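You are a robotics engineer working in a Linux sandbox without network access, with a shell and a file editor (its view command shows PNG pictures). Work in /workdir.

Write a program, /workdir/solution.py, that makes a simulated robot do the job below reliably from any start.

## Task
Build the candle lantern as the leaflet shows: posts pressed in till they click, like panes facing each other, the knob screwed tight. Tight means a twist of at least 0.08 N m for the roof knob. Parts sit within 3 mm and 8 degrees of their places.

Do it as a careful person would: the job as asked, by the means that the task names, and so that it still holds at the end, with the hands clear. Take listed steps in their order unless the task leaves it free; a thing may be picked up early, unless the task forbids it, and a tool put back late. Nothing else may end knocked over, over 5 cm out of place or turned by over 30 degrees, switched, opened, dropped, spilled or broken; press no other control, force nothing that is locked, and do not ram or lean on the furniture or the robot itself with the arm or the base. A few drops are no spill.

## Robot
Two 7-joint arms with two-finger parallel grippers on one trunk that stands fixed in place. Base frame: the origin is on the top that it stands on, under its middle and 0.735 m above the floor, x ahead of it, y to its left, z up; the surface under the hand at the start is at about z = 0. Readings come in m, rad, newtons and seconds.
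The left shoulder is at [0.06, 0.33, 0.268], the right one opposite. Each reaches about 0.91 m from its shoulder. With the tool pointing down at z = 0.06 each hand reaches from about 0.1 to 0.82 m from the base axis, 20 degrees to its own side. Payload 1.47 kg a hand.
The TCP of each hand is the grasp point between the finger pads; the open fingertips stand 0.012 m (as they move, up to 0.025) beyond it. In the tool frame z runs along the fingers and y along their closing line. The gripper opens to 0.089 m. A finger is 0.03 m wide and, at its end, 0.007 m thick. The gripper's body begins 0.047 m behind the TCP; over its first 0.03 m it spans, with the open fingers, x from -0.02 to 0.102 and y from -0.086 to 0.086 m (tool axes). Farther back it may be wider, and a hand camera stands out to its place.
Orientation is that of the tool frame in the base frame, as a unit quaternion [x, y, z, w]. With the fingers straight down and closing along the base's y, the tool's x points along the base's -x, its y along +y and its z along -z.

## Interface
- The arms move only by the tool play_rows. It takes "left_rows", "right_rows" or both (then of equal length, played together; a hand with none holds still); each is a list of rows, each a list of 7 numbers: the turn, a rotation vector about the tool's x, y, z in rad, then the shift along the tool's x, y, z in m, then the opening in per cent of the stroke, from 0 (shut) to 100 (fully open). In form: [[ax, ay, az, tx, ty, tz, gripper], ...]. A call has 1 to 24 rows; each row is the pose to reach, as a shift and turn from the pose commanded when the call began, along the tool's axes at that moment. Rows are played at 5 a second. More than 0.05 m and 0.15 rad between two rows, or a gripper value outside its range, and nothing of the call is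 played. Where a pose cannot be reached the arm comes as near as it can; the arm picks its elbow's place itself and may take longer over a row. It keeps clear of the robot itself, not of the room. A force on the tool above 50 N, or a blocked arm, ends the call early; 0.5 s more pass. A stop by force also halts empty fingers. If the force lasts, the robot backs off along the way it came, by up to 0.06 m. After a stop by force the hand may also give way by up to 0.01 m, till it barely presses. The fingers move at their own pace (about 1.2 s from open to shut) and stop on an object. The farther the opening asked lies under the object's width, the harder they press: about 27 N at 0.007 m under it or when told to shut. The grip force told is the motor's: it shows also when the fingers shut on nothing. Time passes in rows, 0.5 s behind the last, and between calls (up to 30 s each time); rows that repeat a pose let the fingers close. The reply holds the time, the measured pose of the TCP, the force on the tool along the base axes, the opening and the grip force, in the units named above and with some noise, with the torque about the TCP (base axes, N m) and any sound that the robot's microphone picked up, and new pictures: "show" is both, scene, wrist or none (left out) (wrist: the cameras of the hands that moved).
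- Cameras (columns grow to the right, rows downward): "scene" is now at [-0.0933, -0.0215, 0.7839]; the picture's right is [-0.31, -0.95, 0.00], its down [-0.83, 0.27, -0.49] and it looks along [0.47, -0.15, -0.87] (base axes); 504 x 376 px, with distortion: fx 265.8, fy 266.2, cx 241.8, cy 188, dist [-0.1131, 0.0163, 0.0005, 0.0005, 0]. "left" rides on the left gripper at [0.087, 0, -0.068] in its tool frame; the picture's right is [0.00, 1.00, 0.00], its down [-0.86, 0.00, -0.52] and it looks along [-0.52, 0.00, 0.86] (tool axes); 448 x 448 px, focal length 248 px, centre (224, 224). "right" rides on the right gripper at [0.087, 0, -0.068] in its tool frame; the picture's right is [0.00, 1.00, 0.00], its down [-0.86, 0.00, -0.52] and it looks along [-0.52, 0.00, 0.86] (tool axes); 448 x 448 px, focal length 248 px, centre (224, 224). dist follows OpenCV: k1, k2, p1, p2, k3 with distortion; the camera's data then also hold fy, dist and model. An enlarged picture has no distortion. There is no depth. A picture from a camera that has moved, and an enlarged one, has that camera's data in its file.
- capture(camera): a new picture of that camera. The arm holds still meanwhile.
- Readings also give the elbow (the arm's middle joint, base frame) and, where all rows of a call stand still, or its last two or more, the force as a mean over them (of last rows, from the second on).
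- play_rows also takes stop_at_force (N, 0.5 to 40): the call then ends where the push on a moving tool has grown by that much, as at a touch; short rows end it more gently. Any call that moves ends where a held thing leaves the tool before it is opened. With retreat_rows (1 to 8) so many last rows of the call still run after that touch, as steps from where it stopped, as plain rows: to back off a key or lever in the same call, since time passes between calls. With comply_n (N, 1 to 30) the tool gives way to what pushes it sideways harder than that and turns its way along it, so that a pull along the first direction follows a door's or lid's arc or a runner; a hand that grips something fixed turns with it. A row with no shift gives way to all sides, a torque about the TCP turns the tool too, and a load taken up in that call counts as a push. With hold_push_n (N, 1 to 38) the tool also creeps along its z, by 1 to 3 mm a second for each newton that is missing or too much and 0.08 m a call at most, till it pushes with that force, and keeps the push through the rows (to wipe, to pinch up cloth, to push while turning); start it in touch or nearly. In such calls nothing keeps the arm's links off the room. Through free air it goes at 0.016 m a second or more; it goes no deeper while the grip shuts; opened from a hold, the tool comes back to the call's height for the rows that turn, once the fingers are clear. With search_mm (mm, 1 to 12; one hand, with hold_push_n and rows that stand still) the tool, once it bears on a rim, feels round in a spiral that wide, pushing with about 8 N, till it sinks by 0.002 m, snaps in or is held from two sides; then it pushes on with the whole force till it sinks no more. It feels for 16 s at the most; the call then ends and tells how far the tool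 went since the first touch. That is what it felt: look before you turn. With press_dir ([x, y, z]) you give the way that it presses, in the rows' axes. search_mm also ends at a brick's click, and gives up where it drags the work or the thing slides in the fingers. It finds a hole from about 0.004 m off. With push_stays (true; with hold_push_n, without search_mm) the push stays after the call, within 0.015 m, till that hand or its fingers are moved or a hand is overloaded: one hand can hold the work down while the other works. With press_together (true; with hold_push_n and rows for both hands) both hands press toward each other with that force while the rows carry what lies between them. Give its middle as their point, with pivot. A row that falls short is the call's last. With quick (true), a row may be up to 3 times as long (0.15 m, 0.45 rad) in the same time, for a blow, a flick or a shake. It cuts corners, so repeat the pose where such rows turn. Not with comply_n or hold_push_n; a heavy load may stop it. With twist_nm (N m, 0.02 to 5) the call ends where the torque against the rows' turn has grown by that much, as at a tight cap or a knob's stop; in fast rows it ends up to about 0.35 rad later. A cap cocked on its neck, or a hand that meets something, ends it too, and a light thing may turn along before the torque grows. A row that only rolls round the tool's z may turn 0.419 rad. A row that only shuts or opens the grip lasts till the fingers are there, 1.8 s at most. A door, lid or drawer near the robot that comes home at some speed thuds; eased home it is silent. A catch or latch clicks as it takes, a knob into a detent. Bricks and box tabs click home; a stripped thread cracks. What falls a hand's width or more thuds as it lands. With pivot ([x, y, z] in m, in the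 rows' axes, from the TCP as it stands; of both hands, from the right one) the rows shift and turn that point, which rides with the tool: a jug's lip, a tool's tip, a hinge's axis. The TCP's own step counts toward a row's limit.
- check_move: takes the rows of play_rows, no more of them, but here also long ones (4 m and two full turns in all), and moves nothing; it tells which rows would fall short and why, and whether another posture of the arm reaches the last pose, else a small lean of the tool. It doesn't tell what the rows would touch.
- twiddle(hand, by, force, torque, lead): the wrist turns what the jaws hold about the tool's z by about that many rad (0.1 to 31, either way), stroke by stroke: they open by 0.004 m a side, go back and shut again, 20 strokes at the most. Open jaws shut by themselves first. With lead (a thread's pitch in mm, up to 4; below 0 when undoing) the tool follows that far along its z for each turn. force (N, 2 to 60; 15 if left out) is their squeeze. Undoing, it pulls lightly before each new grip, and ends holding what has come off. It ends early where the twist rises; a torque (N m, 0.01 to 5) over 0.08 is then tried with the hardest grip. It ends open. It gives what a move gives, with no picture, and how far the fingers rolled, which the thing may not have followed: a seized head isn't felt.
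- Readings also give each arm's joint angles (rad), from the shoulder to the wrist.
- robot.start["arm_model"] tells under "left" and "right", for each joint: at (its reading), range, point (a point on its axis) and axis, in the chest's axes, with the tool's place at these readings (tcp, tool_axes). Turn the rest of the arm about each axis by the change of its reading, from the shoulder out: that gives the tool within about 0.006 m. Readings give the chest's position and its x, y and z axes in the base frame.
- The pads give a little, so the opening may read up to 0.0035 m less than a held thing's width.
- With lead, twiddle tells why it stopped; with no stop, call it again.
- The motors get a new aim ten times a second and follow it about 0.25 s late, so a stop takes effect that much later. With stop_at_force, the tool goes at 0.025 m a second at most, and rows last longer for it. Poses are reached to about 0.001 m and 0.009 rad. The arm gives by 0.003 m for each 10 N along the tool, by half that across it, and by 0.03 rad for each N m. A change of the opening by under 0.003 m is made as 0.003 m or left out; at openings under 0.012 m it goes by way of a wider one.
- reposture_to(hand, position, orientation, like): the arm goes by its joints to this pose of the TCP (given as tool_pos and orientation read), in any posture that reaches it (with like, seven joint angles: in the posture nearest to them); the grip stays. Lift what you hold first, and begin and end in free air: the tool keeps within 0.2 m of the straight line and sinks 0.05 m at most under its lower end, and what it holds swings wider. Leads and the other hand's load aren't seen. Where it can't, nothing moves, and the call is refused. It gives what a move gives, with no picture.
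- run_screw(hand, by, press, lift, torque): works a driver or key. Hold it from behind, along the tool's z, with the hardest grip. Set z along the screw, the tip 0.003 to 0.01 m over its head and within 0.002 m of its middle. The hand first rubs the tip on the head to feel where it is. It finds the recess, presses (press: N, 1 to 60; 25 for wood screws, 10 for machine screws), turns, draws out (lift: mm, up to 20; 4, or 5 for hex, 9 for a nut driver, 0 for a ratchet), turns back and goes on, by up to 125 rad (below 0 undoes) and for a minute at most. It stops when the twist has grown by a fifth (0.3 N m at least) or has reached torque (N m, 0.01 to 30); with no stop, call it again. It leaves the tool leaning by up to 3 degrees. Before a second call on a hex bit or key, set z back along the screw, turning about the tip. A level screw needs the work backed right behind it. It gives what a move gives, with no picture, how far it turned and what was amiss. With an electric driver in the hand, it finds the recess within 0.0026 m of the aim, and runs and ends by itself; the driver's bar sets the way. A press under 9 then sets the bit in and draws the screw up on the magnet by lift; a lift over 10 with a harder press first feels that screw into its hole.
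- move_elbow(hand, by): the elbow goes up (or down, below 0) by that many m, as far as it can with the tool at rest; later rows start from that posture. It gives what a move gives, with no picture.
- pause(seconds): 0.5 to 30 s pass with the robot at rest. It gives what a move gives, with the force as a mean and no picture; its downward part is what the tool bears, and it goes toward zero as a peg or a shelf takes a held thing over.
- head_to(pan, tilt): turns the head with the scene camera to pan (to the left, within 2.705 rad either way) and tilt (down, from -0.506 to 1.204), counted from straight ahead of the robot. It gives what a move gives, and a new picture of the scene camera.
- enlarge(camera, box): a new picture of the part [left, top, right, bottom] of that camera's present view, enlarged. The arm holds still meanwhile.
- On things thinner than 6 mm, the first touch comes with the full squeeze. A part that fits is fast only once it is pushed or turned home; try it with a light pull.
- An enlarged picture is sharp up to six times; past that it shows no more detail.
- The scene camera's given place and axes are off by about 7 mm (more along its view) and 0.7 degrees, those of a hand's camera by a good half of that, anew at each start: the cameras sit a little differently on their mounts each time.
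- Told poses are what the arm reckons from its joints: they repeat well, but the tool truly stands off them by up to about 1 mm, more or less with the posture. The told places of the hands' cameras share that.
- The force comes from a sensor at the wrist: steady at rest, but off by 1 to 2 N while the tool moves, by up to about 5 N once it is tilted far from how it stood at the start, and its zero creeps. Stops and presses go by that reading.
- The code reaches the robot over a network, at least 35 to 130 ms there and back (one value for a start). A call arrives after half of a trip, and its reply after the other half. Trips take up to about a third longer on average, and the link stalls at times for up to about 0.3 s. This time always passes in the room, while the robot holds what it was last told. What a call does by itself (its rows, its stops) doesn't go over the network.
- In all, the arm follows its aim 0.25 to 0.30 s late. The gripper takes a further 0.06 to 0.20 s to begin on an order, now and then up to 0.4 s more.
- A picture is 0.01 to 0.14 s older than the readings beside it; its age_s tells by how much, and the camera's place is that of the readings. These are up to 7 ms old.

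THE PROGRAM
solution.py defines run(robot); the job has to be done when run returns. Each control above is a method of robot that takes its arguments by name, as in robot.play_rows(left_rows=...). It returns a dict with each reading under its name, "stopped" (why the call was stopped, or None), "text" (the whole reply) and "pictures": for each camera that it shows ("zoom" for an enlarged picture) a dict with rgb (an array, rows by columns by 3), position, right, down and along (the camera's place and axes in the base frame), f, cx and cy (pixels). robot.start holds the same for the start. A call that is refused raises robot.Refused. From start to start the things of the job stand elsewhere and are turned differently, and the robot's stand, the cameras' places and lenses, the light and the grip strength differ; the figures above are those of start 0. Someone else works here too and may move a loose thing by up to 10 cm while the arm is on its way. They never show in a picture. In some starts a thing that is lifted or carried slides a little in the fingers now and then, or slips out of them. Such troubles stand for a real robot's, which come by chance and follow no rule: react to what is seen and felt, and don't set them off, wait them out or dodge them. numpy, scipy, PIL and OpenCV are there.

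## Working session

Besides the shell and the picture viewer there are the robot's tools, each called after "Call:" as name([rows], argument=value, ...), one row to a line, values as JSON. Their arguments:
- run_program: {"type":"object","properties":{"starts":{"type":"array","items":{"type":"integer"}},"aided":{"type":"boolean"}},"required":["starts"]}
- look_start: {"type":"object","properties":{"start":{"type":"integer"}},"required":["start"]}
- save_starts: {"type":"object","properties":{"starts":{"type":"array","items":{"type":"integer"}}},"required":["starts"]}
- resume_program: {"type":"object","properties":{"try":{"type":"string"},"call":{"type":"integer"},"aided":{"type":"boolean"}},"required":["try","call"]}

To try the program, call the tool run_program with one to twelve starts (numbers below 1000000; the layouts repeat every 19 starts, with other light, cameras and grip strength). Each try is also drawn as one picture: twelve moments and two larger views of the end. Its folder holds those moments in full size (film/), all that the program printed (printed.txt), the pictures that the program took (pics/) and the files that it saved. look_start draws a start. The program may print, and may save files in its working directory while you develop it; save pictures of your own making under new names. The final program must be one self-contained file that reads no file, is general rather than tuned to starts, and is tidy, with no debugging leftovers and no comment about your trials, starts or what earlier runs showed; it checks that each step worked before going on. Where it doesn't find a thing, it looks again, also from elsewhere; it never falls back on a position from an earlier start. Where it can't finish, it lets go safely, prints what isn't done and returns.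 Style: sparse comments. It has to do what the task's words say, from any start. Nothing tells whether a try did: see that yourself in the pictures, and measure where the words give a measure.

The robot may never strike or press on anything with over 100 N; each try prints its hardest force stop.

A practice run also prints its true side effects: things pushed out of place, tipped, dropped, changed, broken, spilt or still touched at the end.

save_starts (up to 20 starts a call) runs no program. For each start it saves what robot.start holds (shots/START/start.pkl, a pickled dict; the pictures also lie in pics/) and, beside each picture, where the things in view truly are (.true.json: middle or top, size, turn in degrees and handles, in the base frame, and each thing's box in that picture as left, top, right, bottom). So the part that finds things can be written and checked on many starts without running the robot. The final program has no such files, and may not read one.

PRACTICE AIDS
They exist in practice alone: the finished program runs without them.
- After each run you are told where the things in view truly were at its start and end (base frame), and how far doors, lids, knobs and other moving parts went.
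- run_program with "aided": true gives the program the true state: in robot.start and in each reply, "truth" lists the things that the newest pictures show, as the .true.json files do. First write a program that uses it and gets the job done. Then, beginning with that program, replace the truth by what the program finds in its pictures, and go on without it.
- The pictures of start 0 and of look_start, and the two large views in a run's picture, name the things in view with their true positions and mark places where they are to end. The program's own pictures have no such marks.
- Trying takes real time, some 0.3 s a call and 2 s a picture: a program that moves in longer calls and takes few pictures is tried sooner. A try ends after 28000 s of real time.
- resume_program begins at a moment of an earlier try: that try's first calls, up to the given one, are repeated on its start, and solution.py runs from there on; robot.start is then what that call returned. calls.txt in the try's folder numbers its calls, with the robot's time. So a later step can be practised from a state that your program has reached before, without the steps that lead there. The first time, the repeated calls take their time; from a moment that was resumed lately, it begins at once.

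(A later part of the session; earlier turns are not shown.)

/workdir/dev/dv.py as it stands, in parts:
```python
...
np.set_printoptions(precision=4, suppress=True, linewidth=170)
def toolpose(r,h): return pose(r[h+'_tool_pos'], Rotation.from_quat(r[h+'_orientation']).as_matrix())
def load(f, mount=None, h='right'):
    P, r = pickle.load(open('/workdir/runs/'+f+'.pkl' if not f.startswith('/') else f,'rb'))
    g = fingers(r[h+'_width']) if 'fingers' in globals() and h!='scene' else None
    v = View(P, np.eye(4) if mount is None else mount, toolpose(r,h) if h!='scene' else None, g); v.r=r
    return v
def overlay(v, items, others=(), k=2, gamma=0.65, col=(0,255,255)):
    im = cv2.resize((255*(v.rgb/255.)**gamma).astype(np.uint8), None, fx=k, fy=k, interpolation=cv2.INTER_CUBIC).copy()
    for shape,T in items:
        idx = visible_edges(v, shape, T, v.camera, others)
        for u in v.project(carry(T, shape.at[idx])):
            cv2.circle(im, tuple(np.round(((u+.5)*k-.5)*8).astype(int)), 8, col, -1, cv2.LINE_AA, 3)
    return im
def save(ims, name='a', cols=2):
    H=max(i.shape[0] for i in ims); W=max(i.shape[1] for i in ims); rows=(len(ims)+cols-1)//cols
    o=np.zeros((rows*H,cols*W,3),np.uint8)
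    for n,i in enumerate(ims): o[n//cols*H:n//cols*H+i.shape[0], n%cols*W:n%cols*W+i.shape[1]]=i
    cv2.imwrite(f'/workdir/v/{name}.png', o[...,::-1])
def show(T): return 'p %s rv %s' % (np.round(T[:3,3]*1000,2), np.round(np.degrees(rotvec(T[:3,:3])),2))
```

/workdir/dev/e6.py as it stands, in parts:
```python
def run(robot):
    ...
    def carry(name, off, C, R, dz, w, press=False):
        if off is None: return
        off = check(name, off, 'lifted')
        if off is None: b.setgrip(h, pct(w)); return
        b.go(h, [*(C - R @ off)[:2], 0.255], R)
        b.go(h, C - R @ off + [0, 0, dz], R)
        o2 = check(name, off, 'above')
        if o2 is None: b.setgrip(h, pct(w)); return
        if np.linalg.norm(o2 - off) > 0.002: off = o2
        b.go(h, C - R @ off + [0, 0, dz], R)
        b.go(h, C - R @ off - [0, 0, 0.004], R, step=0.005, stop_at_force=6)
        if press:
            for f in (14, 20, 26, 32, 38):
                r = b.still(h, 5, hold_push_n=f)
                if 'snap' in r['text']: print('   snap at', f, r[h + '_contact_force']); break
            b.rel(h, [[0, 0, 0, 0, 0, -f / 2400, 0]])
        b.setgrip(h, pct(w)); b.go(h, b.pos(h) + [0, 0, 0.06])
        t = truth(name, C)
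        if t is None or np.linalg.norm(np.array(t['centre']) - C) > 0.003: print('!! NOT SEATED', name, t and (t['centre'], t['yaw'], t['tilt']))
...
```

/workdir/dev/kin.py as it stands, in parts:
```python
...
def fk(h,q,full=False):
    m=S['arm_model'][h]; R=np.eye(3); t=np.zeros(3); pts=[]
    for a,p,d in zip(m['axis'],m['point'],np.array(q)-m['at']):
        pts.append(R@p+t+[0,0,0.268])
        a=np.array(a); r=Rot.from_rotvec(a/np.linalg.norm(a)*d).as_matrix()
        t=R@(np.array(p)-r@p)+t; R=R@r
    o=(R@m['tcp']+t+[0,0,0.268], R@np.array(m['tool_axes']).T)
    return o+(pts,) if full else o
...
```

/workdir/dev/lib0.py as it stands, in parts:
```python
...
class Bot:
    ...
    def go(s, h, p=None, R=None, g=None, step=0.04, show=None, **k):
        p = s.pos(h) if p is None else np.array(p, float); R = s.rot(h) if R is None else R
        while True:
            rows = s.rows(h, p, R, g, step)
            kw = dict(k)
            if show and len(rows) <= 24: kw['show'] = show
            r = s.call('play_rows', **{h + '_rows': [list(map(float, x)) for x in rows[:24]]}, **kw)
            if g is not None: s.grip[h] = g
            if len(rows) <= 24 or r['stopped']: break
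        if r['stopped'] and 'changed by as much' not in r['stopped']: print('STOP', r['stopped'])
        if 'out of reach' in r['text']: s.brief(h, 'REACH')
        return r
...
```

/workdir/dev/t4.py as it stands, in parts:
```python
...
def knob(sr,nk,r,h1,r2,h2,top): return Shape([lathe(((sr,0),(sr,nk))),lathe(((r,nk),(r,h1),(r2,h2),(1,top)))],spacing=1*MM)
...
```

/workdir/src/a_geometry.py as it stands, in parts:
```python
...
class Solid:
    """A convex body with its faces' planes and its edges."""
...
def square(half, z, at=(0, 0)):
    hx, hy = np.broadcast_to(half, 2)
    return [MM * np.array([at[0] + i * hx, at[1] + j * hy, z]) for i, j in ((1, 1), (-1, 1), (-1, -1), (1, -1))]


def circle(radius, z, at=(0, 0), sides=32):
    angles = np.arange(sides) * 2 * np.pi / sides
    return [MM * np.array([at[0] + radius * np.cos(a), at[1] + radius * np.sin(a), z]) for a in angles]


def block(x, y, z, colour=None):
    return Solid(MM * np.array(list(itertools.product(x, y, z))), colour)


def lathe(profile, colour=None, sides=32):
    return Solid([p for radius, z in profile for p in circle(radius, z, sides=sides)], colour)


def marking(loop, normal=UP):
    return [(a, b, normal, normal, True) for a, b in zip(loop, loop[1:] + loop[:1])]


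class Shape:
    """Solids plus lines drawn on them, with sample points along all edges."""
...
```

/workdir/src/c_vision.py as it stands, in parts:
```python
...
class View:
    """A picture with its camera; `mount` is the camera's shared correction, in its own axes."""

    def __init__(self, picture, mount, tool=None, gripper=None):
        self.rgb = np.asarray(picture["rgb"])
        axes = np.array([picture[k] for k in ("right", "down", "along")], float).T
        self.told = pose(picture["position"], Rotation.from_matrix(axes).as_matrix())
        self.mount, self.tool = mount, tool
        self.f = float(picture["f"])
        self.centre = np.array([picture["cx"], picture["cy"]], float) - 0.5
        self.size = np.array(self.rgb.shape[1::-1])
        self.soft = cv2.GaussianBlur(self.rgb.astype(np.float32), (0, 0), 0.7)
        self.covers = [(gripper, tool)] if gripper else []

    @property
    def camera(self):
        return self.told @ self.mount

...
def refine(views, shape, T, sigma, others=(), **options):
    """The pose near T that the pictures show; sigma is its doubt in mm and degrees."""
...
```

View /workdir/v/a.png

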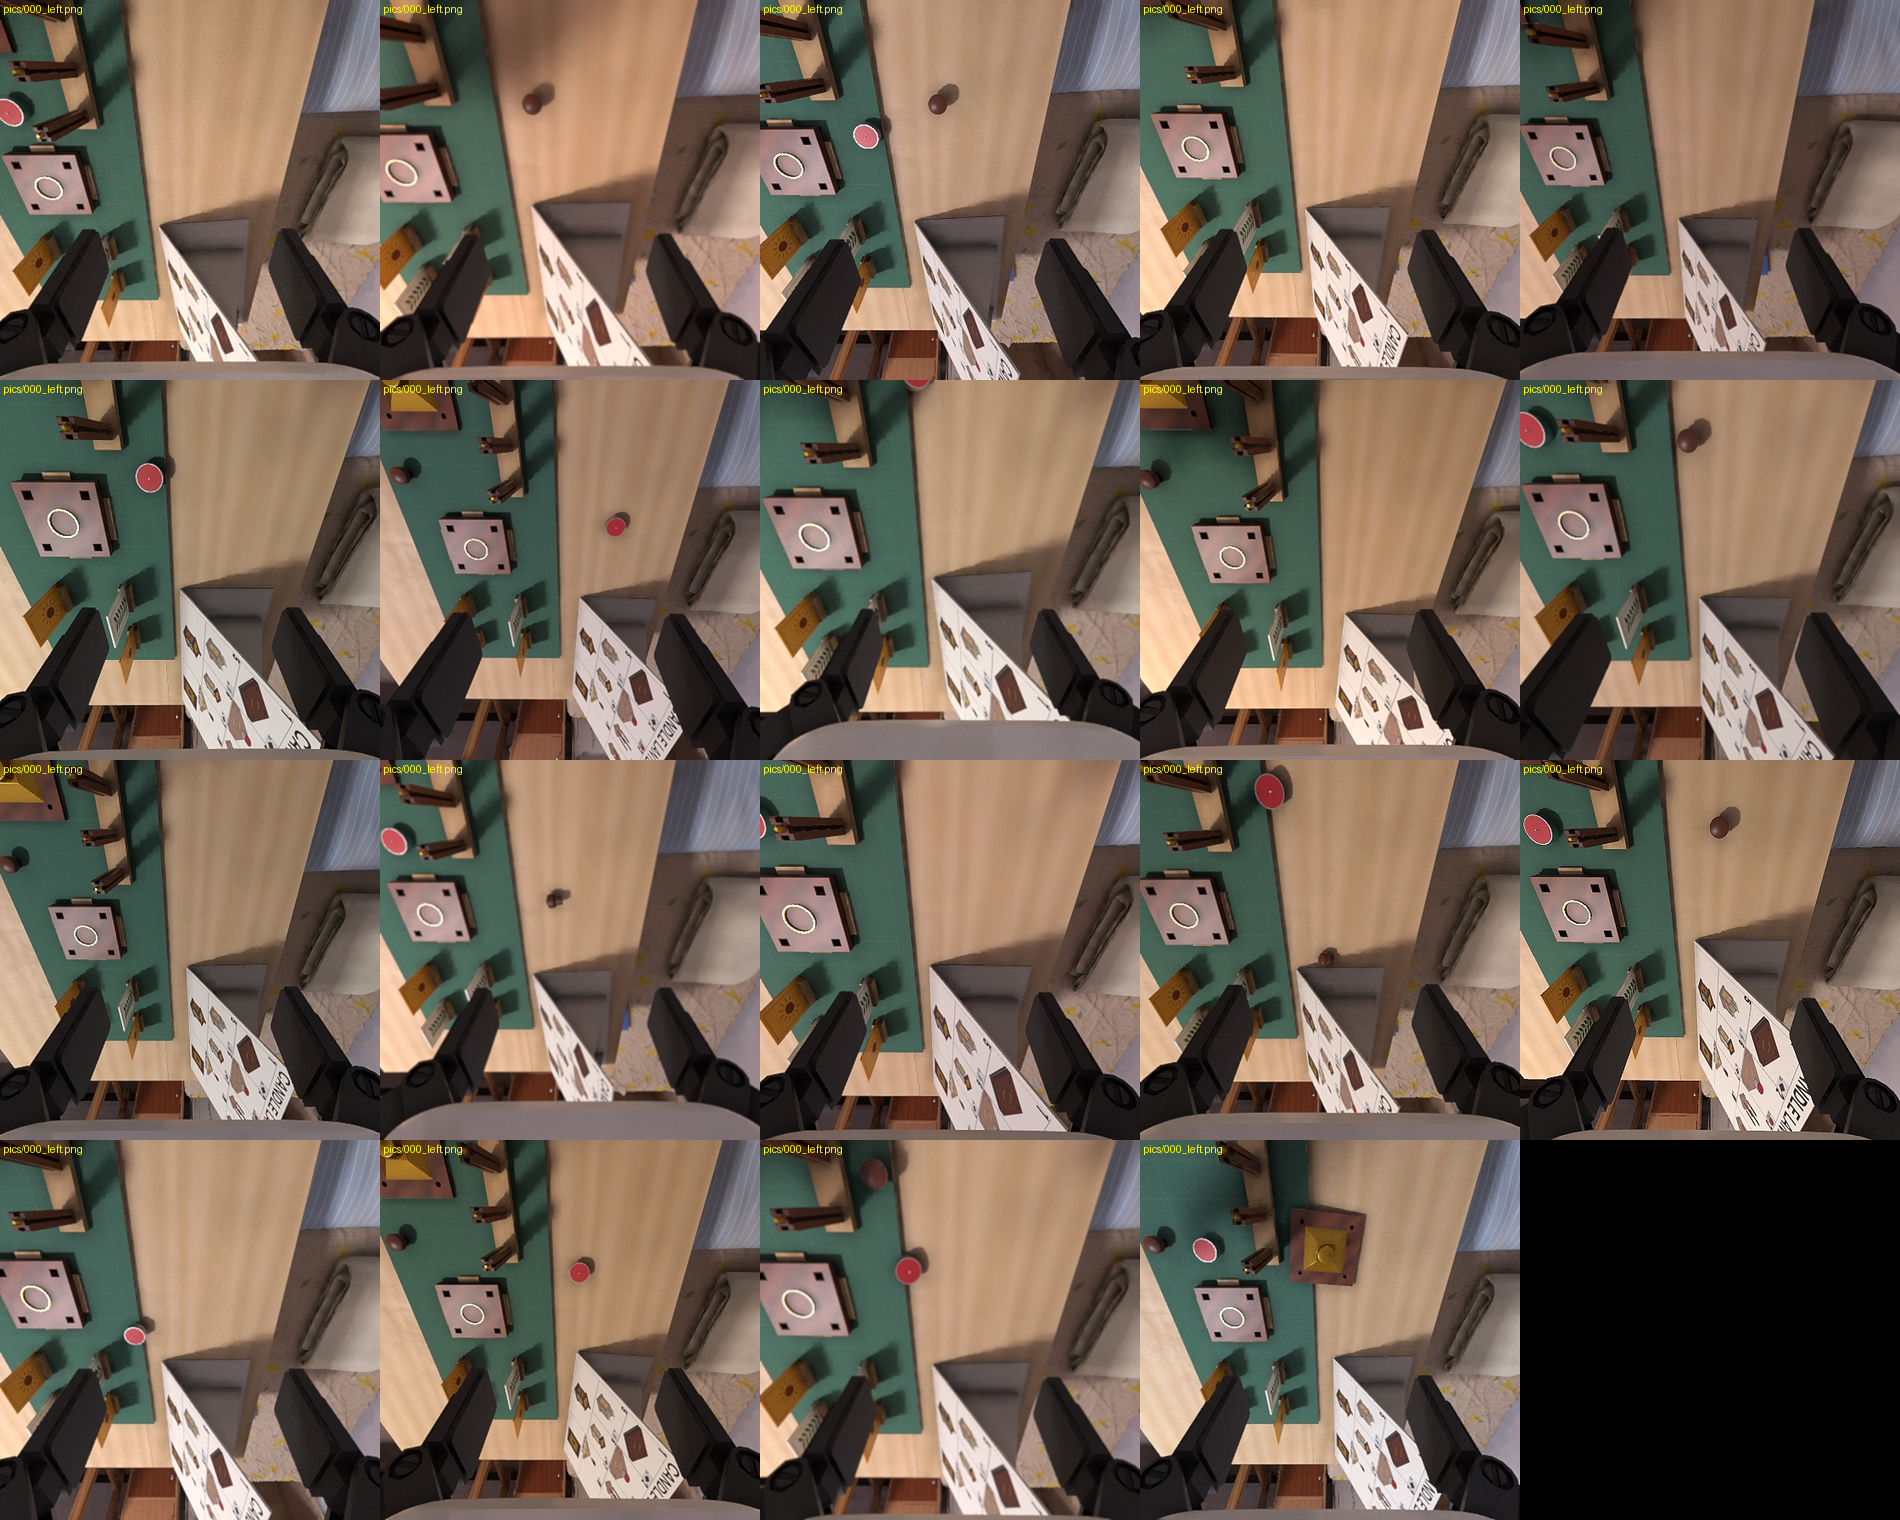

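```bash
cd /workdir && cat > src/b_parts.py <<'E'
# The kit, in mm; each part's origin is the middle of its underside.
PITCH = 42
BASE_TOP, RING_TOP = 20, 25
TENON, SHOULDER, POST_TOP = 12, 112, 120
PANE_HALF, PANE_TOP = 37, 99
CANDLE_RADIUS, CANDLE_TOP = 19, 16
ROOF_PLATE, CHIMNEY_FOOT, CHIMNEY_TOP, STUD_TOP = 8, 24, 42, 52
KNOB_RADIUS, KNOB_NECK, KNOB_TOP = 14, 15.4, 31

BASE = Shape(
    [block((-60, 60), (-60, 60), (0, BASE_TOP), "brown")],
    [e for i, j in CORNERS for e in marking(square(6.8, BASE_TOP, (i * PITCH, j * PITCH)))]
    + marking(circle(23, RING_TOP, sides=48)) + marking(circle(20.3, RING_TOP, sides=48)),
    spacing=3 * MM)
POST = Shape(
    [Solid(square(4, 0) + square(5, 1) + square(5, TENON), "brown"),
     lathe(((3, SHOULDER), (3, POST_TOP - 2.5), (1.5, POST_TOP)), "brass", 16),
     block((-4.6, 4.6), (-4.6, 4.6), (TENON, SHOULDER), "brown")]
    + [Solid(square(3.45, TENON, at) + square(3.45, SHOULDER - 2.5, at) + square(2.3, SHOULDER, at), "brown")
       for at in 5.55 * np.array(CORNERS)],
    spacing=3 * MM,
    bulk=[block((-9, 9), (-9, 9), (TENON, SHOULDER), "brown"), block((-5, 5), (-5, 5), (0, TENON), "brown"),
          block((-3, 3), (-3, 3), (SHOULDER, POST_TOP), "brass")])
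PANES = {colour: Shape([block((-PANE_HALF, PANE_HALF), (-1.5, 1.5), (0, PANE_TOP), colour)])
         for colour in ("orange", "white")}
CANDLE = Shape([lathe(((CANDLE_RADIUS, 0), (CANDLE_RADIUS, CANDLE_TOP)), sides=48)],
               marking(circle(CANDLE_RADIUS - 0.9, CANDLE_TOP, sides=48)),
               bulk=[lathe(((CANDLE_RADIUS, 0), (CANDLE_RADIUS, CANDLE_TOP)), sides=16)])
ROOF = Shape(
    [block((-60, 60), (-60, 60), (0, ROOF_PLATE), "brown"),
     Solid(square(36, ROOF_PLATE) + square(15, CHIMNEY_FOOT), "brass"),
     lathe(((14, CHIMNEY_FOOT), (14, CHIMNEY_TOP)), "brass"),
     lathe(((3, CHIMNEY_TOP), (3, STUD_TOP)), "brass", 16)],
    [e for i, j in CORNERS for e in marking(circle(3.85, ROOF_PLATE, (i * PITCH, j * PITCH), 12))],
    spacing=3 * MM)
KNOB = Shape([lathe(((9, 0), (9, KNOB_NECK)), "brown"),
              lathe(((KNOB_RADIUS, KNOB_NECK), (KNOB_RADIUS, 25.4), (12.2, 27.5), (9, 29.3), (4.5, 30.6),
                     (1, KNOB_TOP)), "brown")])


# The gripper, in its tool frame.
STROKE = 0.0887
PALM = 0.047


def tip_reach(width):
    """How far the fingertips stand beyond the TCP at this opening."""
    return np.sqrt(0.055 ** 2 - (0.0355 - (STROKE - width) / 2) ** 2) - 0.030


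@functools.lru_cache(None)
def gripper_shape(millimetres):
    y, z = millimetres / 2, tip_reach(millimetres * MM) / MM
    solids = [Solid(square((22, 50), -47) + square((32, 54), -100) + square((38, 48), -155)),
              block((-62, -30), (-30, 30), (-125, -81)),
              block((70, 112), (-22, 22), (-110, -60)),
              block((20, 100), (-22, 22), (-150, -90))]
    for s in (1, -1):
        solids += [block((-15, 15), (s * y, s * (y + 7)), (z - 50, z)),
                   block((-15, 15), (s * y, s * (y + 13)), (z - 50, z - 10)),
                   Solid(square((17, 9), z - 42, (0, s * (y + 8))) + square((17, 12), z - 62, (0, s * (y + 10)))
                         + square((10, 6), z - 76, (0, s * (y + 38))) + square((10, 6), -75, (0, s * 40)))]
    return Shape(solids, spacing=5 * MM)


def gripper(width):
    return gripper_shape(int(round(np.clip(width, 0, STROKE) / MM)))


E
sed -i "s/g = fingers(r\[h+'_width'\]) if 'fingers' in globals() and h!='scene' else None/g = None/" dev/dv.py
cat > dev/t5.py <<'E'
from dv import *
ims=[]
for n in ('g0','g1','g2'):
    v=load('006_start1/'+n,h='left'); r=v.r
    G=gripper(r['right_width']); T=toolpose(r,'right')
    v.covers=[]
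    T2,s=refine([v],G,T,[4,4,4,.2,.2,.2]); print(show(T),show(T2),s)
    ims.append(overlay(v,[(G,T2)],k=2))
save(ims,cols=3)
E
cd dev && python3 t5.py
```

```text
p [ 350.  -119.8  299. ] rv [  0.18 180.     0.36] p [ 348.08 -119.68  300.93] rv [  0.08 179.94   0.34] 0.2962377965450287
p [ 350.2 -119.7  300.3] rv [127.12 127.12   0.18] p [ 348.09 -123.4   302.59] rv [127.14 127.1    0.17] 0.268462598323822
p [ 350.2 -119.7  300.3] rv [127.2  127.2    0.18] p [ 348.28 -122.42  302.77] rv [127.16 127.21   0.19] 0.27171069383621216
```

View /workdir/v/a.png

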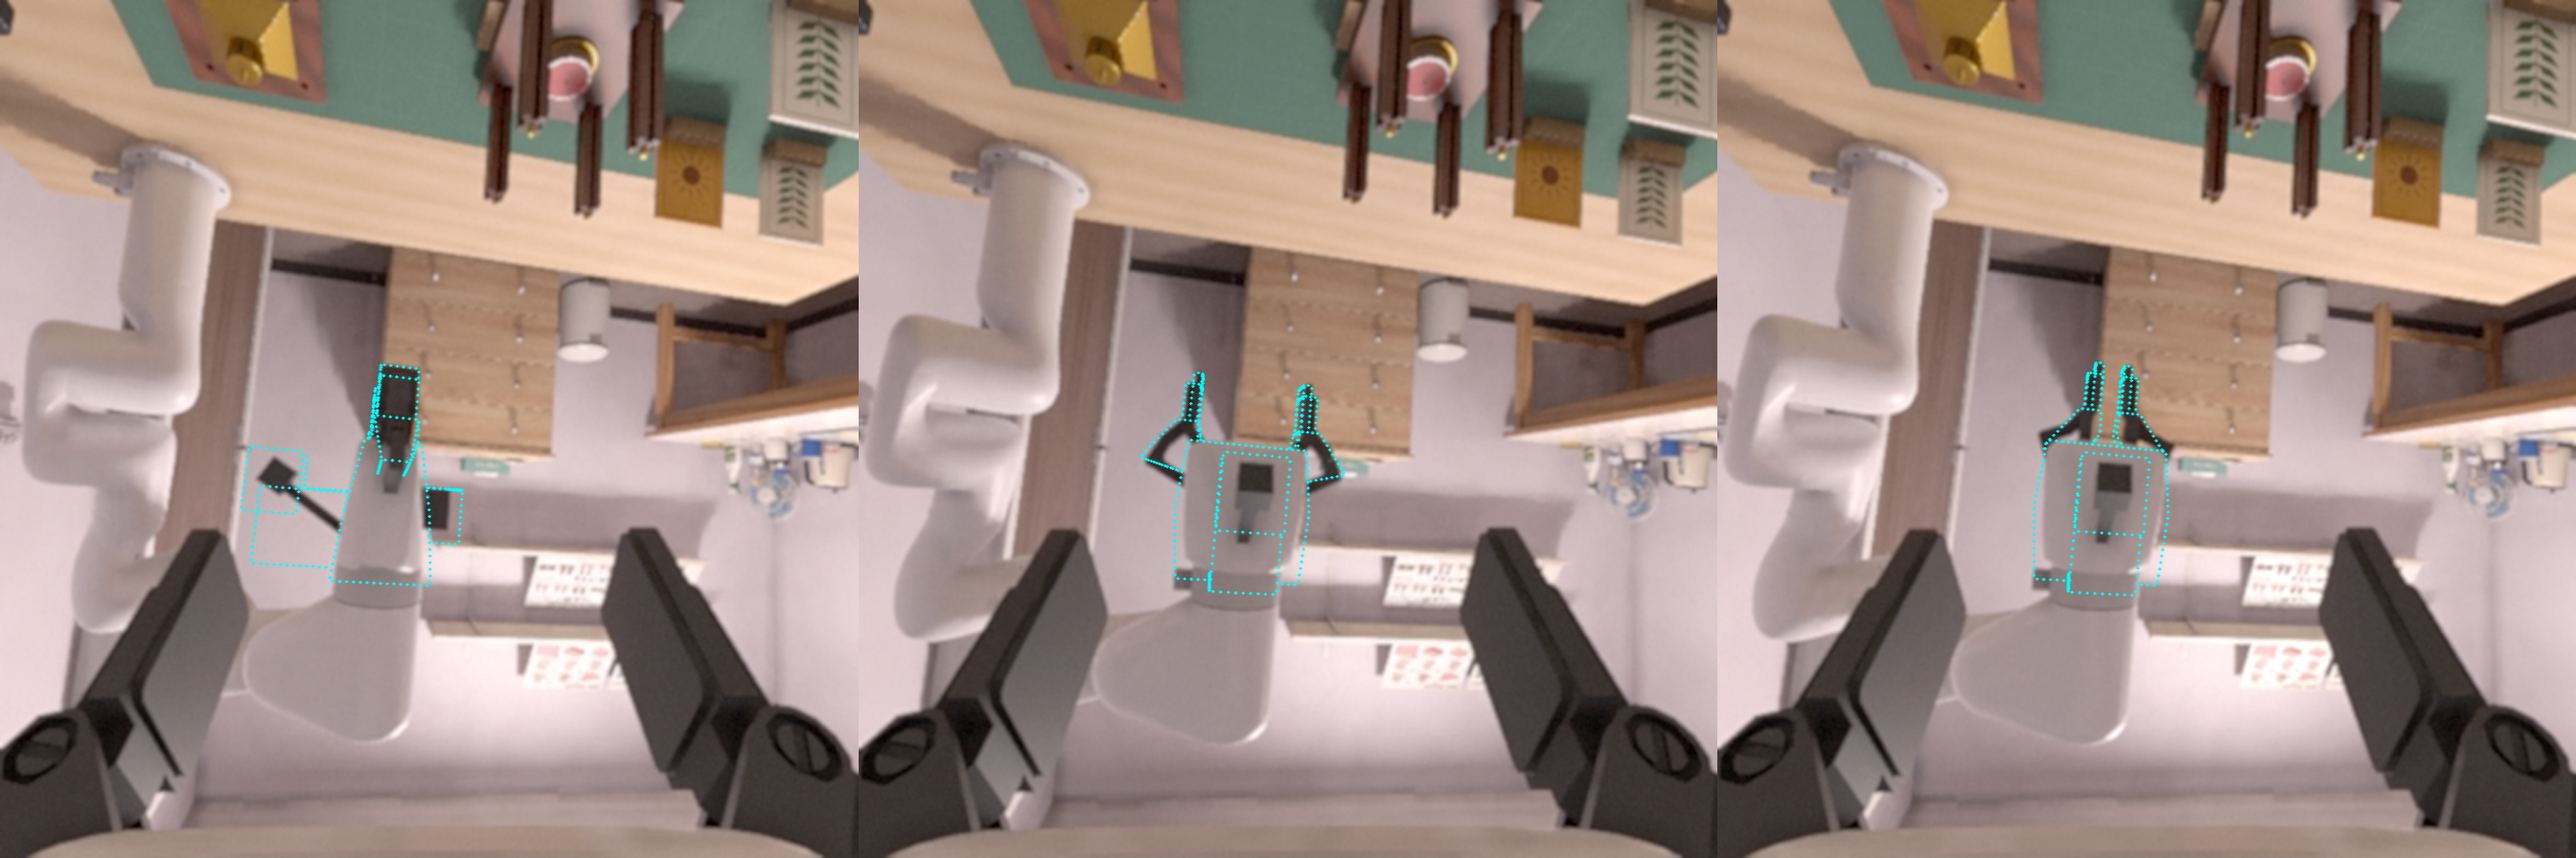

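```bash
cd /workdir && cat > src/a_geometry.py <<'E'
"""Builds the candle lantern: candle, posts, orange panes, white panes, roof, knob."""
import functools
import itertools
from typing import NamedTuple

import cv2
import numpy as np
from scipy.spatial import ConvexHull
from scipy.spatial.transform import Rotation

MM = 0.001
DEG = np.pi / 180
QUARTER = np.pi / 2
UP = np.array([0.0, 0.0, 1.0])
CORNERS = ((1, 1), (1, -1), (-1, 1), (-1, -1))


class Trouble(Exception):
    """A step did not go as planned."""


# ---------------------------------------------------------------- poses

def turn(vector):
    return Rotation.from_rotvec(np.array(vector, float)).as_matrix()


def rotvec(matrix):
    return Rotation.from_matrix(matrix).as_rotvec()


def pose(position=(0, 0, 0), rotation=np.eye(3)):
    T = np.zeros(np.broadcast_shapes(np.shape(position)[:-1], np.shape(rotation)[:-2]) + (4, 4))
    T[..., :3, :3], T[..., :3, 3], T[..., 3, 3] = rotation, position, 1
    return T


def spin(x=0.0, y=0.0, z=0.0):
    return pose(rotation=turn([x, y, z]))


def flat(position, yaw=0.0):
    return pose(position, turn(np.multiply.outer(yaw, UP)))


def inverse(T):
    R = np.swapaxes(T[..., :3, :3], -1, -2)
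    return pose(-(R @ T[..., :3, 3:])[..., 0], R)


def carry(T, points):
    points = np.asarray(points, float)
    return points @ np.swapaxes(T[..., :3, :3], -1, -2) + (T[..., None, :3, 3] if points.ndim > 1 else T[..., :3, 3])


def shifted(T, by):
    return pose(T[..., :3, 3] + by, T[..., :3, :3])


def raised(T, by):
    return shifted(T, np.multiply.outer(by, UP))


def backed(T, by):
    return T @ pose(np.multiply.outer(by, -UP))


def nudged(T, step, about=np.zeros(3)):
    """T shifted by step[:3] and turned by step[3:] about its own point `about`, in the outer axes."""
    R = turn(step[..., 3:]) @ T[..., :3, :3]
    return pose(carry(T, about) + step[..., :3] - R @ about, R)


def step_to(A, B):
    return np.concatenate([B[..., :3, 3] - A[..., :3, 3],
                           rotvec(B[..., :3, :3] @ np.swapaxes(A[..., :3, :3], -1, -2))], -1)


def between(A, B, stride, swing=0.1):
    step = step_to(A, B)
    count = int(max(1, np.ceil(norm(step[:3]) / stride), np.ceil(norm(step[3:]) / swing)))
    return nudged(A, np.outer(np.arange(1, count + 1) / count, step))


def yaw_of(T):
    return np.arctan2(T[1, 0] - T[0, 1], T[0, 0] + T[1, 1])


def tilt_of(T):
    return np.arccos(np.clip(T[..., 2, 2], -1, 1))


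def wrap(angle, period=2 * np.pi):
    return (angle + period / 2) % period - period / 2


def norm(v):
    return np.sqrt(np.square(v).sum(-1))


def unit(v):
    return v / np.maximum(norm(v)[..., None], 1e-12)


def compass(angle):
    return np.array([np.cos(angle), np.sin(angle), 0])


def circuit(count):
    return np.arange(count) * 2 * np.pi / count


# ---------------------------------------------------------------- shapes

class Solid:
    """A convex body with its planes, edges and triangles."""

    def __init__(self, points, colour=None):
        self.points, self.colour = np.array(points, float), colour
        hull = ConvexHull(self.points)
        box = np.c_[np.r_[np.eye(3), -np.eye(3)], np.r_[-self.points.max(0), self.points.min(0)]]
        planes = np.r_[hull.equations, box]
        self.planes = planes[np.unique(planes.round(5) + 0.0, axis=0, return_index=True)[1]]
        self.triangles, self.normals = self.points[hull.simplices], hull.equations[:, :3]
        self.edges = []
        for i, (corners, neighbours) in enumerate(zip(hull.simplices, hull.neighbors)):
            for k, j in enumerate(neighbours):
                a, b = self.normals[i], self.normals[j]
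                if i < j and a @ b < 0.9999:
                    self.edges.append((*self.points[np.delete(corners, k)], a, b, a @ b < 0.8))

    def distance(self, points):
        return (points @ self.planes[:, :3].T + self.planes[:, 3]).max(-1)


def square(half, z, at=(0, 0)):
    hx, hy = np.broadcast_to(half, 2)
    return [MM * np.array([at[0] + i * hx, at[1] + j * hy, z]) for i, j in ((1, 1), (-1, 1), (-1, -1), (1, -1))]


def circle(radius, z, at=(0, 0), sides=32):
    return [MM * (np.array([*at, z]) + radius * compass(a)) for a in circuit(sides)]


def block(x, y, z, colour=None):
    return Solid(MM * np.array(list(itertools.product(x, y, z))), colour)


def lathe(profile, colour=None, sides=32):
    return Solid([p for radius, z in profile for p in circle(radius, z, sides=sides)], colour)


def marking(loop, normal=UP):
    return [(a, b, normal, normal, True) for a, b in zip(loop, loop[1:] + loop[:1])]


def along_edges(edges, spacing):
    samples = []
    for a, b, n1, n2, crease in edges:
        count = int(np.clip(round(norm(b - a) / spacing), 1, 40))
        samples += [(a + t * (b - a), unit(b - a), n1, n2, crease) for t in (np.arange(count) + 0.5) / count]
    return [np.array(column) for column in zip(*samples)]


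class Shape:
    """Solids and markings as pictures show them; `bulk` is a plainer body for collisions and colours."""

    def __init__(self, solids, markings=(), spacing=2 * MM, bulk=None):
        self.solids, self.bulk = solids, bulk or solids
        self.points = np.vstack([s.points for s in self.bulk])
        self.middle = (self.points.min(0) + self.points.max(0)) / 2
        self.radius = norm(self.points - self.middle).max()
        self.at, self.tangent, self.n1, self.n2, self.crease = along_edges(
            [e for s in solids for e in s.edges] + list(markings), spacing)
        skin = np.r_[self.points, along_edges([e for s in self.bulk for e in s.edges], 7 * MM)[0]]
        self.skin = skin[np.unique((skin / (4 * MM)).round(), axis=0, return_index=True)[1]]

    def distance(self, points):
        return np.min([s.distance(points) for s in self.bulk], axis=0)

    @functools.lru_cache(None)
    def surface(self, count):
        """Evenly spread points on the coloured outside: places, normals, colours and the area of each."""
        triangles = np.concatenate([s.triangles for s in self.bulk])
        normals = np.concatenate([s.normals for s in self.bulk])
        colours = np.array([s.colour or "" for s in self.bulk for _ in s.normals])
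        a, b, c = np.swapaxes(triangles, 0, 1)
        areas = np.cumsum(norm(np.cross(b - a, c - a)) / 2 * (colours != ""))
        index = np.arange(count) + 0.5
        face = np.searchsorted(areas, index / count * areas[-1])
        u, v = np.outer((0.7548777, 0.5698403), index) % 1
        u, v = np.where(u + v > 1, (1 - u, 1 - v), (u, v))
        places = a[face] + u[:, None] * (b - a)[face] + v[:, None] * (c - a)[face]
        outside = self.distance(places + 1e-4 * normals[face]) > 0
        return places[outside], normals[face][outside], colours[face][outside], areas[-1] / count


def blocked(eye, points, solids, grow):
    """Which sight lines from the eye to the points cross one of the solids."""
    hit = np.zeros(len(points), bool)
    for solid in solids:
        start = solid.planes[:, :3] @ eye + solid.planes[:, 3] - grow
        rate = (points - eye) @ solid.planes[:, :3].T
        rate[np.abs(rate) < 1e-12] = 1e-12
        t = -start / rate
        hit |= np.where(rate < 0, t, 0).max(1, initial=0) < np.where(rate > 0, t, 1).min(1, initial=1)
    return hit


def gap(shape, poses, other, place, far=0.04):
    """The room between two shapes, for each pose of the first; no more than `far`."""
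    relative = inverse(place) @ poses
    room = np.full(len(poses), far)
    for A, B, M in ((shape, other, relative), (other, shape, inverse(relative))):
        near = np.flatnonzero(B.distance(carry(M, A.middle)) < A.radius + far)
        points = carry(M[near], A.skin)
        close = (np.abs(points - B.middle) < B.points.max(0) - B.middle + far).all(-1)
        np.minimum.at(room, near[np.nonzero(close)[0]], B.distance(points[close]))
    return room


E
python3 - <<'E'
import re
s=open('/workdir/src/b_parts.py').read()
s=s.replace('''               bulk=[lathe(((CANDLE_RADIUS, 0), (CANDLE_RADIUS, CANDLE_TOP)), sides=16)])''','''               bulk=[lathe(((CANDLE_RADIUS, 0), (CANDLE_RADIUS, CANDLE_TOP - 0.1)), sides=16),
                     lathe(((CANDLE_RADIUS - 1, CANDLE_TOP - 0.2), (CANDLE_RADIUS - 1, CANDLE_TOP)), "red", 16)])''')
s=s.replace('''    solids = [Solid(square((22, 50), -47) + square((32, 54), -100) + square((38, 48), -155)),
              block((-62, -30), (-30, 30), (-125, -81)),
              block((70, 112), (-22, 22), (-110, -60)),
              block((20, 100), (-22, 22), (-150, -90))]
''','''    solids = [Solid(square((22, 50), -47) + square((32, 54), -100) + square((38, 48), -155))]
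    fittings = [block((-60, -30), (-30, 30), (-125, -81)), block((72, 112), (-20, 20), (-102, -60)),
                Solid(square((10, 10), -90, (88, 0)) + square((10, 10), -135, (36, 0)))]
''').replace("return Shape(solids, spacing=5 * MM)","return Shape(solids, spacing=5 * MM, bulk=solids + fittings)")
open('/workdir/src/b_parts.py','w').write(s)
E
cat > src/d_arm.py <<'E'
# ---------------------------------------------------------------- the arms

class Chain:
    """An arm's kinematics, kept to postures with the elbow up and in front of the robot's back."""

    def __init__(self, model, chest):
        self.at = np.array(model["at"])
        self.low, self.high = np.array(model["range"]).T + [[0.25], [-0.25]]
        self.low[3] = 0.7
        self.points = carry(chest, model["point"])
        self.axes = unit(np.array(model["axis"]) @ chest[:3, :3].T)
        self.tool = chest @ pose(model["tcp"], np.array(model["tool_axes"]).T)
        self.shoulder = self.points[0]

    def forward(self, joints):
        T, points, axes = np.eye(4)[None].repeat(len(joints), 0), [], []
        for point, axis, angle in zip(self.points, self.axes, (joints - self.at).T):
            points.append(carry(T, point))
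            axes.append(T[:, :3, :3] @ axis)
            R = turn(np.outer(angle, axis))
            T = T @ pose(point - R @ point, R)
        return T @ self.tool, np.stack(points, 1), np.stack(axes, 1)

    def solve(self, tools):
        """Joint angles for each tool pose, and how strained they are (inf where out of reach)."""
        joints = np.tile([0, 0.1, 0, 1.7, 0, 1.3, 0.0], (len(tools), 1))
        out = backed(tools, 0.25)[:, :3, 3] - self.shoulder
        joints[:, 0] = np.arctan2(out[:, 1], out[:, 0]) * self.axes[0, 2]
        T, _, axes = self.forward(joints)
        joints[:, 6] = np.arctan2((np.cross(T[:, :3, 0], tools[:, :3, 0]) * axes[:, 6]).sum(1),
                                  (T[:, :3, 0] * tools[:, :3, 0]).sum(1))
        weights = np.array([1, 1, 1, 0.25, 0.25, 0.25])
        for _ in range(16):
            T, points, axes = self.forward(joints)
            miss = step_to(T, tools) * weights
            J = np.concatenate([np.cross(axes, T[:, None, :3, 3] - points), axes], -1) * weights
            J[:, 2] = 0
            damping = (1e-5 + 0.1 * norm(miss) ** 2)[:, None, None] * np.eye(7)
            joints += np.linalg.solve(J @ np.swapaxes(J, 1, 2) + damping, J @ miss[..., None])[..., 0].clip(-0.6, 0.6)
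        joints[:, 4:7:2] = wrap(joints[:, 4:7:2])
        spare = np.minimum(joints - self.low, self.high - joints)
        strain = np.square(np.maximum(0, 1 - spare / 0.4)).sum(1) + 0.2 * np.maximum(0, 0.5 - np.abs(joints[:, 5]))
        return joints, np.where((norm(miss) < 3e-4) & (spare.min(1) > 0) & (points[:, 3, 0] > -0.07), strain, np.inf)

    def links(self, joints):
        """Centres of the balls that hold the arm from the elbow to the flange."""
        T, points, _ = self.forward(joints)
        forearm = points[:, 3, None] + np.linspace(0, 1, 6)[:, None] * (points[:, 4, None] - points[:, 3, None])
        return np.concatenate([forearm, carry(T, [(0, 0, -0.19), (0, 0, -0.25)])], 1)


def percent(width):
    return float(np.clip(width / STROKE * 100, 0, 100))


class Hand:
    """One arm with its gripper and camera."""

    def __init__(self, robot, side):
        self.robot, self.side, self.reply = robot, side, robot.start
        start = robot.start
        self.chain = Chain(start["arm_model"][side], pose(start["chest position"], np.array(start["chest axes"]).T))
        self.outward = np.sign(self.chain.shoulder[1])
        self.opening = STROKE
        self.mount = np.eye(4)
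        view = View(start["pictures"][side], self.mount)
        self.told_lens, self.f, self.size = inverse(self.tool) @ view.told, view.f, view.size
        self.holding, self.held = None, None
        self.sounds = ""

    def reading(self, name):
        return np.array(self.reply[f"{self.side}_{name}"], float)

    @property
    def tool(self):
        return pose(self.reading("tool_pos"), Rotation.from_quat(self.reading("orientation")).as_matrix())

    @property
    def lens(self):
        return self.told_lens @ self.mount

    @property
    def force(self):
        return self.reading("contact_force")

    @property
    def width(self):
        return float(self.reading("width"))

    def call(self, name, **arguments):
        try:
            self.reply = getattr(self.robot, name)(**arguments)
        except self.robot.Refused as refusal:
            raise Trouble(f"{name} was refused: {refusal}") from None
        self.sounds += " ".join(line for line in self.reply["text"].splitlines() if "heard" in line)
        stopped = self.reply["stopped"] or ""
        if self.holding and ("left the tool" in stopped or self.width < self.opening + 1.2 * MM):
            part, self.holding = self.holding, None
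            part.pose, part.lost = self.tool @ self.held, True
            raise Trouble(f"the {part.name} slipped out")
        return stopped

    def play(self, poses, **options):
        """Runs through the poses; returns whether a touch that was asked for ended that."""
        for first in range(0, len(poses), 22):
            moves = inverse(self.tool) @ np.array(poses[first:first + 22])
            rows = [[*map(float, rotvec(M[:3, :3])), *map(float, M[:3, 3]), percent(self.opening)] for M in moves]
            stopped = self.call("play_rows", **{f"{self.side}_rows": rows}, **options)
            if "as much as was asked" in stopped:
                return True
            if stopped:
                raise Trouble(f"the {self.side} arm was stopped: {stopped}")
        return False

    def line(self, goal, stride=0.02, **options):
        return self.play(between(self.tool, goal, stride), **options)

    def settle(self, goal, within=0.3 * MM):
        for _ in range(3):
            step = step_to(self.tool, goal)
            if norm(step[:3]) < within and norm(step[3:]) < within / 0.1:
                break
            self.play([*between(self.tool, goal, 0.015), goal])

    def rest(self):
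        self.play([self.tool] * 2)

    def grip(self, width):
        self.opening = width
        self.play([self.tool])

    def look(self, points=None, margin=12 * MM):
        """A picture of what the camera sees now, enlarged around the points if there are any."""
        if points is None:
            picture = self.robot.capture(camera=self.side)["pictures"][self.side]
        else:
            local = carry(inverse(self.tool @ self.lens), points)
            pixels = (local[:, :2] / np.maximum(local[:, 2:], 0.02) * self.f + self.size / 2).clip(0, self.size)
            side = np.ptp(pixels, axis=0).max() + 2 * margin * self.f / max(local[:, 2].mean(), 0.05)
            side = int(np.clip(side, self.size.min() / 6 + 1, self.size.min()))
            corner = ((pixels.min(0) + pixels.max(0) - side) / 2).clip(0, self.size - side).astype(int).tolist()
            picture = self.robot.enlarge(camera=self.side, box=corner + [c + side for c in corner])["pictures"]["zoom"]
        covers = [(gripper(self.width), self.tool)]
        return View(picture, self.mount, covers)

    def aimed(self, eye, target, ahead):
        """The tool pose that has the camera look from eye to target, with the fingers toward `ahead`."""
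        along = unit(np.subtract(target, eye))
        right = unit(np.cross(ahead, along))
        return pose(eye, np.array([right, np.cross(along, right), along]).T) @ inverse(self.lens)


E
python3 - <<'E'
s=open('/workdir/src/c_vision.py').read()
s=s.replace("def __init__(self, picture, mount, tool=None, gripper=None):","def __init__(self, picture, mount, covers=()):")
s=s.replace("self.mount, self.tool = mount, tool","self.mount, self.covers = mount, list(covers)")
s=s.replace("        self.covers = [(gripper, tool)] if gripper else []\n","")
open('/workdir/src/c_vision.py','w').write(s)
s=open('/workdir/dev/dv.py').read()
s=s.replace("v = View(P, np.eye(4) if mount is None else mount, toolpose(r,h) if h!='scene' else None, g); v.r=r","v = View(P, np.eye(4) if mount is None else mount, [(gripper(r[h+'_width']),toolpose(r,h))] if h!='scene' else []); v.r=r")
open('/workdir/dev/dv.py','w').write(s)
E
cat > dev/t6.py <<'E'
from dv import *
class R: start=pickle.load(open('/workdir/shots/3/start.pkl','rb'))
for side in ('left','right'):
    h=Hand(R,side); s=h.outward
    print(h.told_lens, h.f, h.size)
    L=[h.aimed((x,s*y,z),(tx,s*ty,0),(1,0,0)) for x,y,z,tx,ty in ((0.25,0.22,0.45,0.32,0.05),(0.48,0.22,0.45,0.6,0.05),(0.36,0.0,0.45,0.46,0))]
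    t=time.time(); q,c=h.chain.solve(np.array(L)); print(q,c,time.time()-t, np.array(L)[:,:3,3], h.chain.forward(q)[1][:,3])
rng=np.random.default_rng(0)
q0=rng.uniform([-0.3,-0.5,0,0.8,-1.5,0.2,-2.7],[1.5,1.0,0,2.5,1.5,2.2,2.7],(2000,7)); T=h.chain.forward(q0)[0]; T=T[T[:,2,2]<0.05]
t=time.time(); q,c=h.chain.solve(T); print(len(T),np.isfinite(c).mean(),time.time()-t)
G=gripper(0.03); print(len(G.skin),len(POST.skin),len(ROOF.skin),len(KNOB.skin),[len(s.surface(200)[0]) for s in (POST,ROOF,KNOB,CANDLE)])
t=time.time(); print(gap(G,raised(pose([0,0,0.075])@spin(y=np.pi),np.linspace(0,0.1,30)),POST,pose([0.06,0,0])),time.time()-t)
E
cd dev && python3 t6.py
```

```text
[[ 0.0007 -0.8552 -0.5183  0.0866]
 [ 1.      0.0008  0.0001  0.0007]
 [ 0.0003 -0.5183  0.8552 -0.0684]
 [ 0.      0.      0.      1.    ]] 248.2 [448 448]
[[ 0.1677 -0.433   0.      2.1101  0.4083  1.8096 -3.0206]
 [ 0.0938  0.3202  0.      1.2585  0.3856  1.8295 -3.0543]
 [ 0.6387  0.2882  0.      1.2857  0.1987  1.8281 -2.4778]] [   inf    inf 0.0338] 0.005930662155151367 [[ 0.3031  0.1851  0.3598]
 [ 0.5425  0.1872  0.3652]
 [ 0.4201 -0.0007  0.3575]] [[-0.0141  0.3426  0.556 ]
 [ 0.2016  0.3167  0.5295]
 [ 0.1674  0.2504  0.534 ]]
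[[ 0.0006 -0.8551 -0.5185  0.0866]
 [ 1.      0.0005  0.0003 -0.0005]
 [ 0.     -0.5185  0.8551 -0.0689]
 [ 0.      0.      0.      1.    ]] 248.2 [448 448]
[[ 0.1672 -0.4335  0.      2.112   0.4082  1.8091 -3.0207]
 [ 0.0937  0.3198  0.      1.2606  0.3857  1.8285 -3.0542]
 [ 0.6385  0.2864  0.      1.2894  0.1989  1.8265 -2.4777]] [   inf    inf 0.0336] 0.006255626678466797 [[ 0.3029 -0.1852  0.3592]
 [ 0.5423 -0.1873  0.3646]
 [ 0.4199  0.0004  0.357 ]] [[-0.0143 -0.3424  0.5558]
 [ 0.2014 -0.3167  0.5295]
 [ 0.167  -0.2506  0.5341]]
1792 1.0 0.15262126922607422
814 116 356 189 [193, 151, 172, 100]
[0.029  0.029  0.029  0.029  0.029  0.029  0.0307 0.034  0.034  0.034  0.034  0.034  0.034  0.034  0.034  0.034  0.0355 0.036  0.036  0.036  0.036  0.036  0.036  0.036
 0.036  0.036  0.036  0.036  0.036  0.0383] 0.0030601024627685547
```

```bash
cd /workdir/dev && ls ../src && cat > t7.py <<'E'
from dv import *
for f in ['005_start1/cal%d'%i for i in range(8)]+['009_start1/roof%d'%i for i in range(4)]+['009_start1/wide0','006_start1/pane0_2']:
    v=load(f); L=inverse(toolpose(v.r,'right'))@v.told; print(f,show(L), v.r['right_orientation'])
P,r=pickle.load(open('/workdir/runs/005_start1/cal0.pkl','rb')); print(r['text'])
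E
python3 t7.py
```

```text
a_geometry.py
b_parts.py
c_vision.py
d_arm.py
005_start1/cal0 p [ 86.4  -0.4 -68.9] rv [-24.5  -24.31  87.66] [0.0, 1.0, 0.0, 0.0]
005_start1/cal1 p [ 86.41  -0.5  -68.72] rv [-24.38 -24.28  87.67] [0.705, 0.709, -0.002, -0.001]
005_start1/cal2 p [ 86.47  -0.73 -68.86] rv [-24.24 -24.54  87.52] [1.0, -0.001, 0.002, 0.001]
005_start1/cal3 p [ 86.72  -0.81 -68.67] rv [-24.59 -24.55  87.52] [0.711, -0.703, -0.001, -0.002]
005_start1/cal4 p [ 86.62  -0.48 -68.83] rv [-24.32 -24.53  87.7 ] [0.969, 0.0, 0.247, -0.001]
005_start1/cal5 p [ 86.62  -0.51 -68.65] rv [-24.3  -24.27  87.62] [0.684, 0.686, 0.176, -0.176]
005_start1/cal6 p [ 86.49  -0.91 -68.81] rv [-24.54 -24.22  87.56] [0.004, 0.969, -0.001, -0.248]
005_start1/cal7 p [ 86.35  -0.59 -68.91] rv [-24.58 -24.36  87.61] [-0.001, 0.989, 0.002, 0.15]
009_start1/roof0 p [ 86.3   -0.57 -68.71] rv [-24.28 -24.27  87.65] [0.565, 0.825, 0.0, -0.002]
009_start1/roof1 p [ 86.57  -0.48 -68.85] rv [-24.25 -24.36  87.64] [0.819, 0.557, 0.121, -0.072]
009_start1/roof2 p [ 86.33  -0.91 -68.78] rv [-24.39 -24.48  87.54] [0.977, -0.076, -0.196, -0.019]
009_start1/roof3 p [ 86.24  -0.43 -68.55] rv [-24.41 -24.62  87.56] [0.863, -0.505, 0.001, 0.0]
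009_start1/wide0 p [ 86.52  -0.67 -68.79] rv [-24.47 -24.29  87.58] [0.001, 0.988, 0.002, 0.152]
006_start1/pane0_2 p [ 86.5   -0.77 -68.8 ] rv [-24.51 -24.28  87.62] [0.001, 1.0, 0.0, 0.0]
time: 4.2
left_tool_pos: [0.2498, 0.38, 0.2996]
left_orientation: [0.0, 1.0, 0.0, 0.001]
left_contact_force: [0.1, -0.1, -0.2]
left_mean force: [0.18, -0.25, -0.17]
left_moment: [0.02, 0.01, 0.01]
left_width: 0.0887
left_grasp_force: 0.0
left_joint angles: [0.958, -1.368, -0.532, 2.519, -0.555, 1.906, -2.503]
left_elbow: [-0.0781, 0.573, 0.371]
right_tool_pos: [0.4174, -0.0303, 0.1752]
right_orientation: [0.0, 1.0, 0.0, 0.0]
right_contact_force: [0.1, -0.1, -0.2]
right_mean force: [0.0, -0.08, -0.21]
right_moment: [0.02, 0.02, 0.01]
right_width: 0.0887
right_grasp_force: 0.1
right_joint angles: [0.517, 0.051, 0.183, 2.142, -0.01, 0.951, -2.435]
right_elbow: [0.113, -0.2889, 0.5581]
right joints allow a turn about the tool's z of: [5.411, -0.524]
chest position: [-0.0001, -0.0, 0.268]
chest axes: [[1.0, 0.0, 0.0], [0.0, 1.0, 0.0], [0.0, 0.0, 1.0]]
head pan, tilt: [0.03, 0.977]
```

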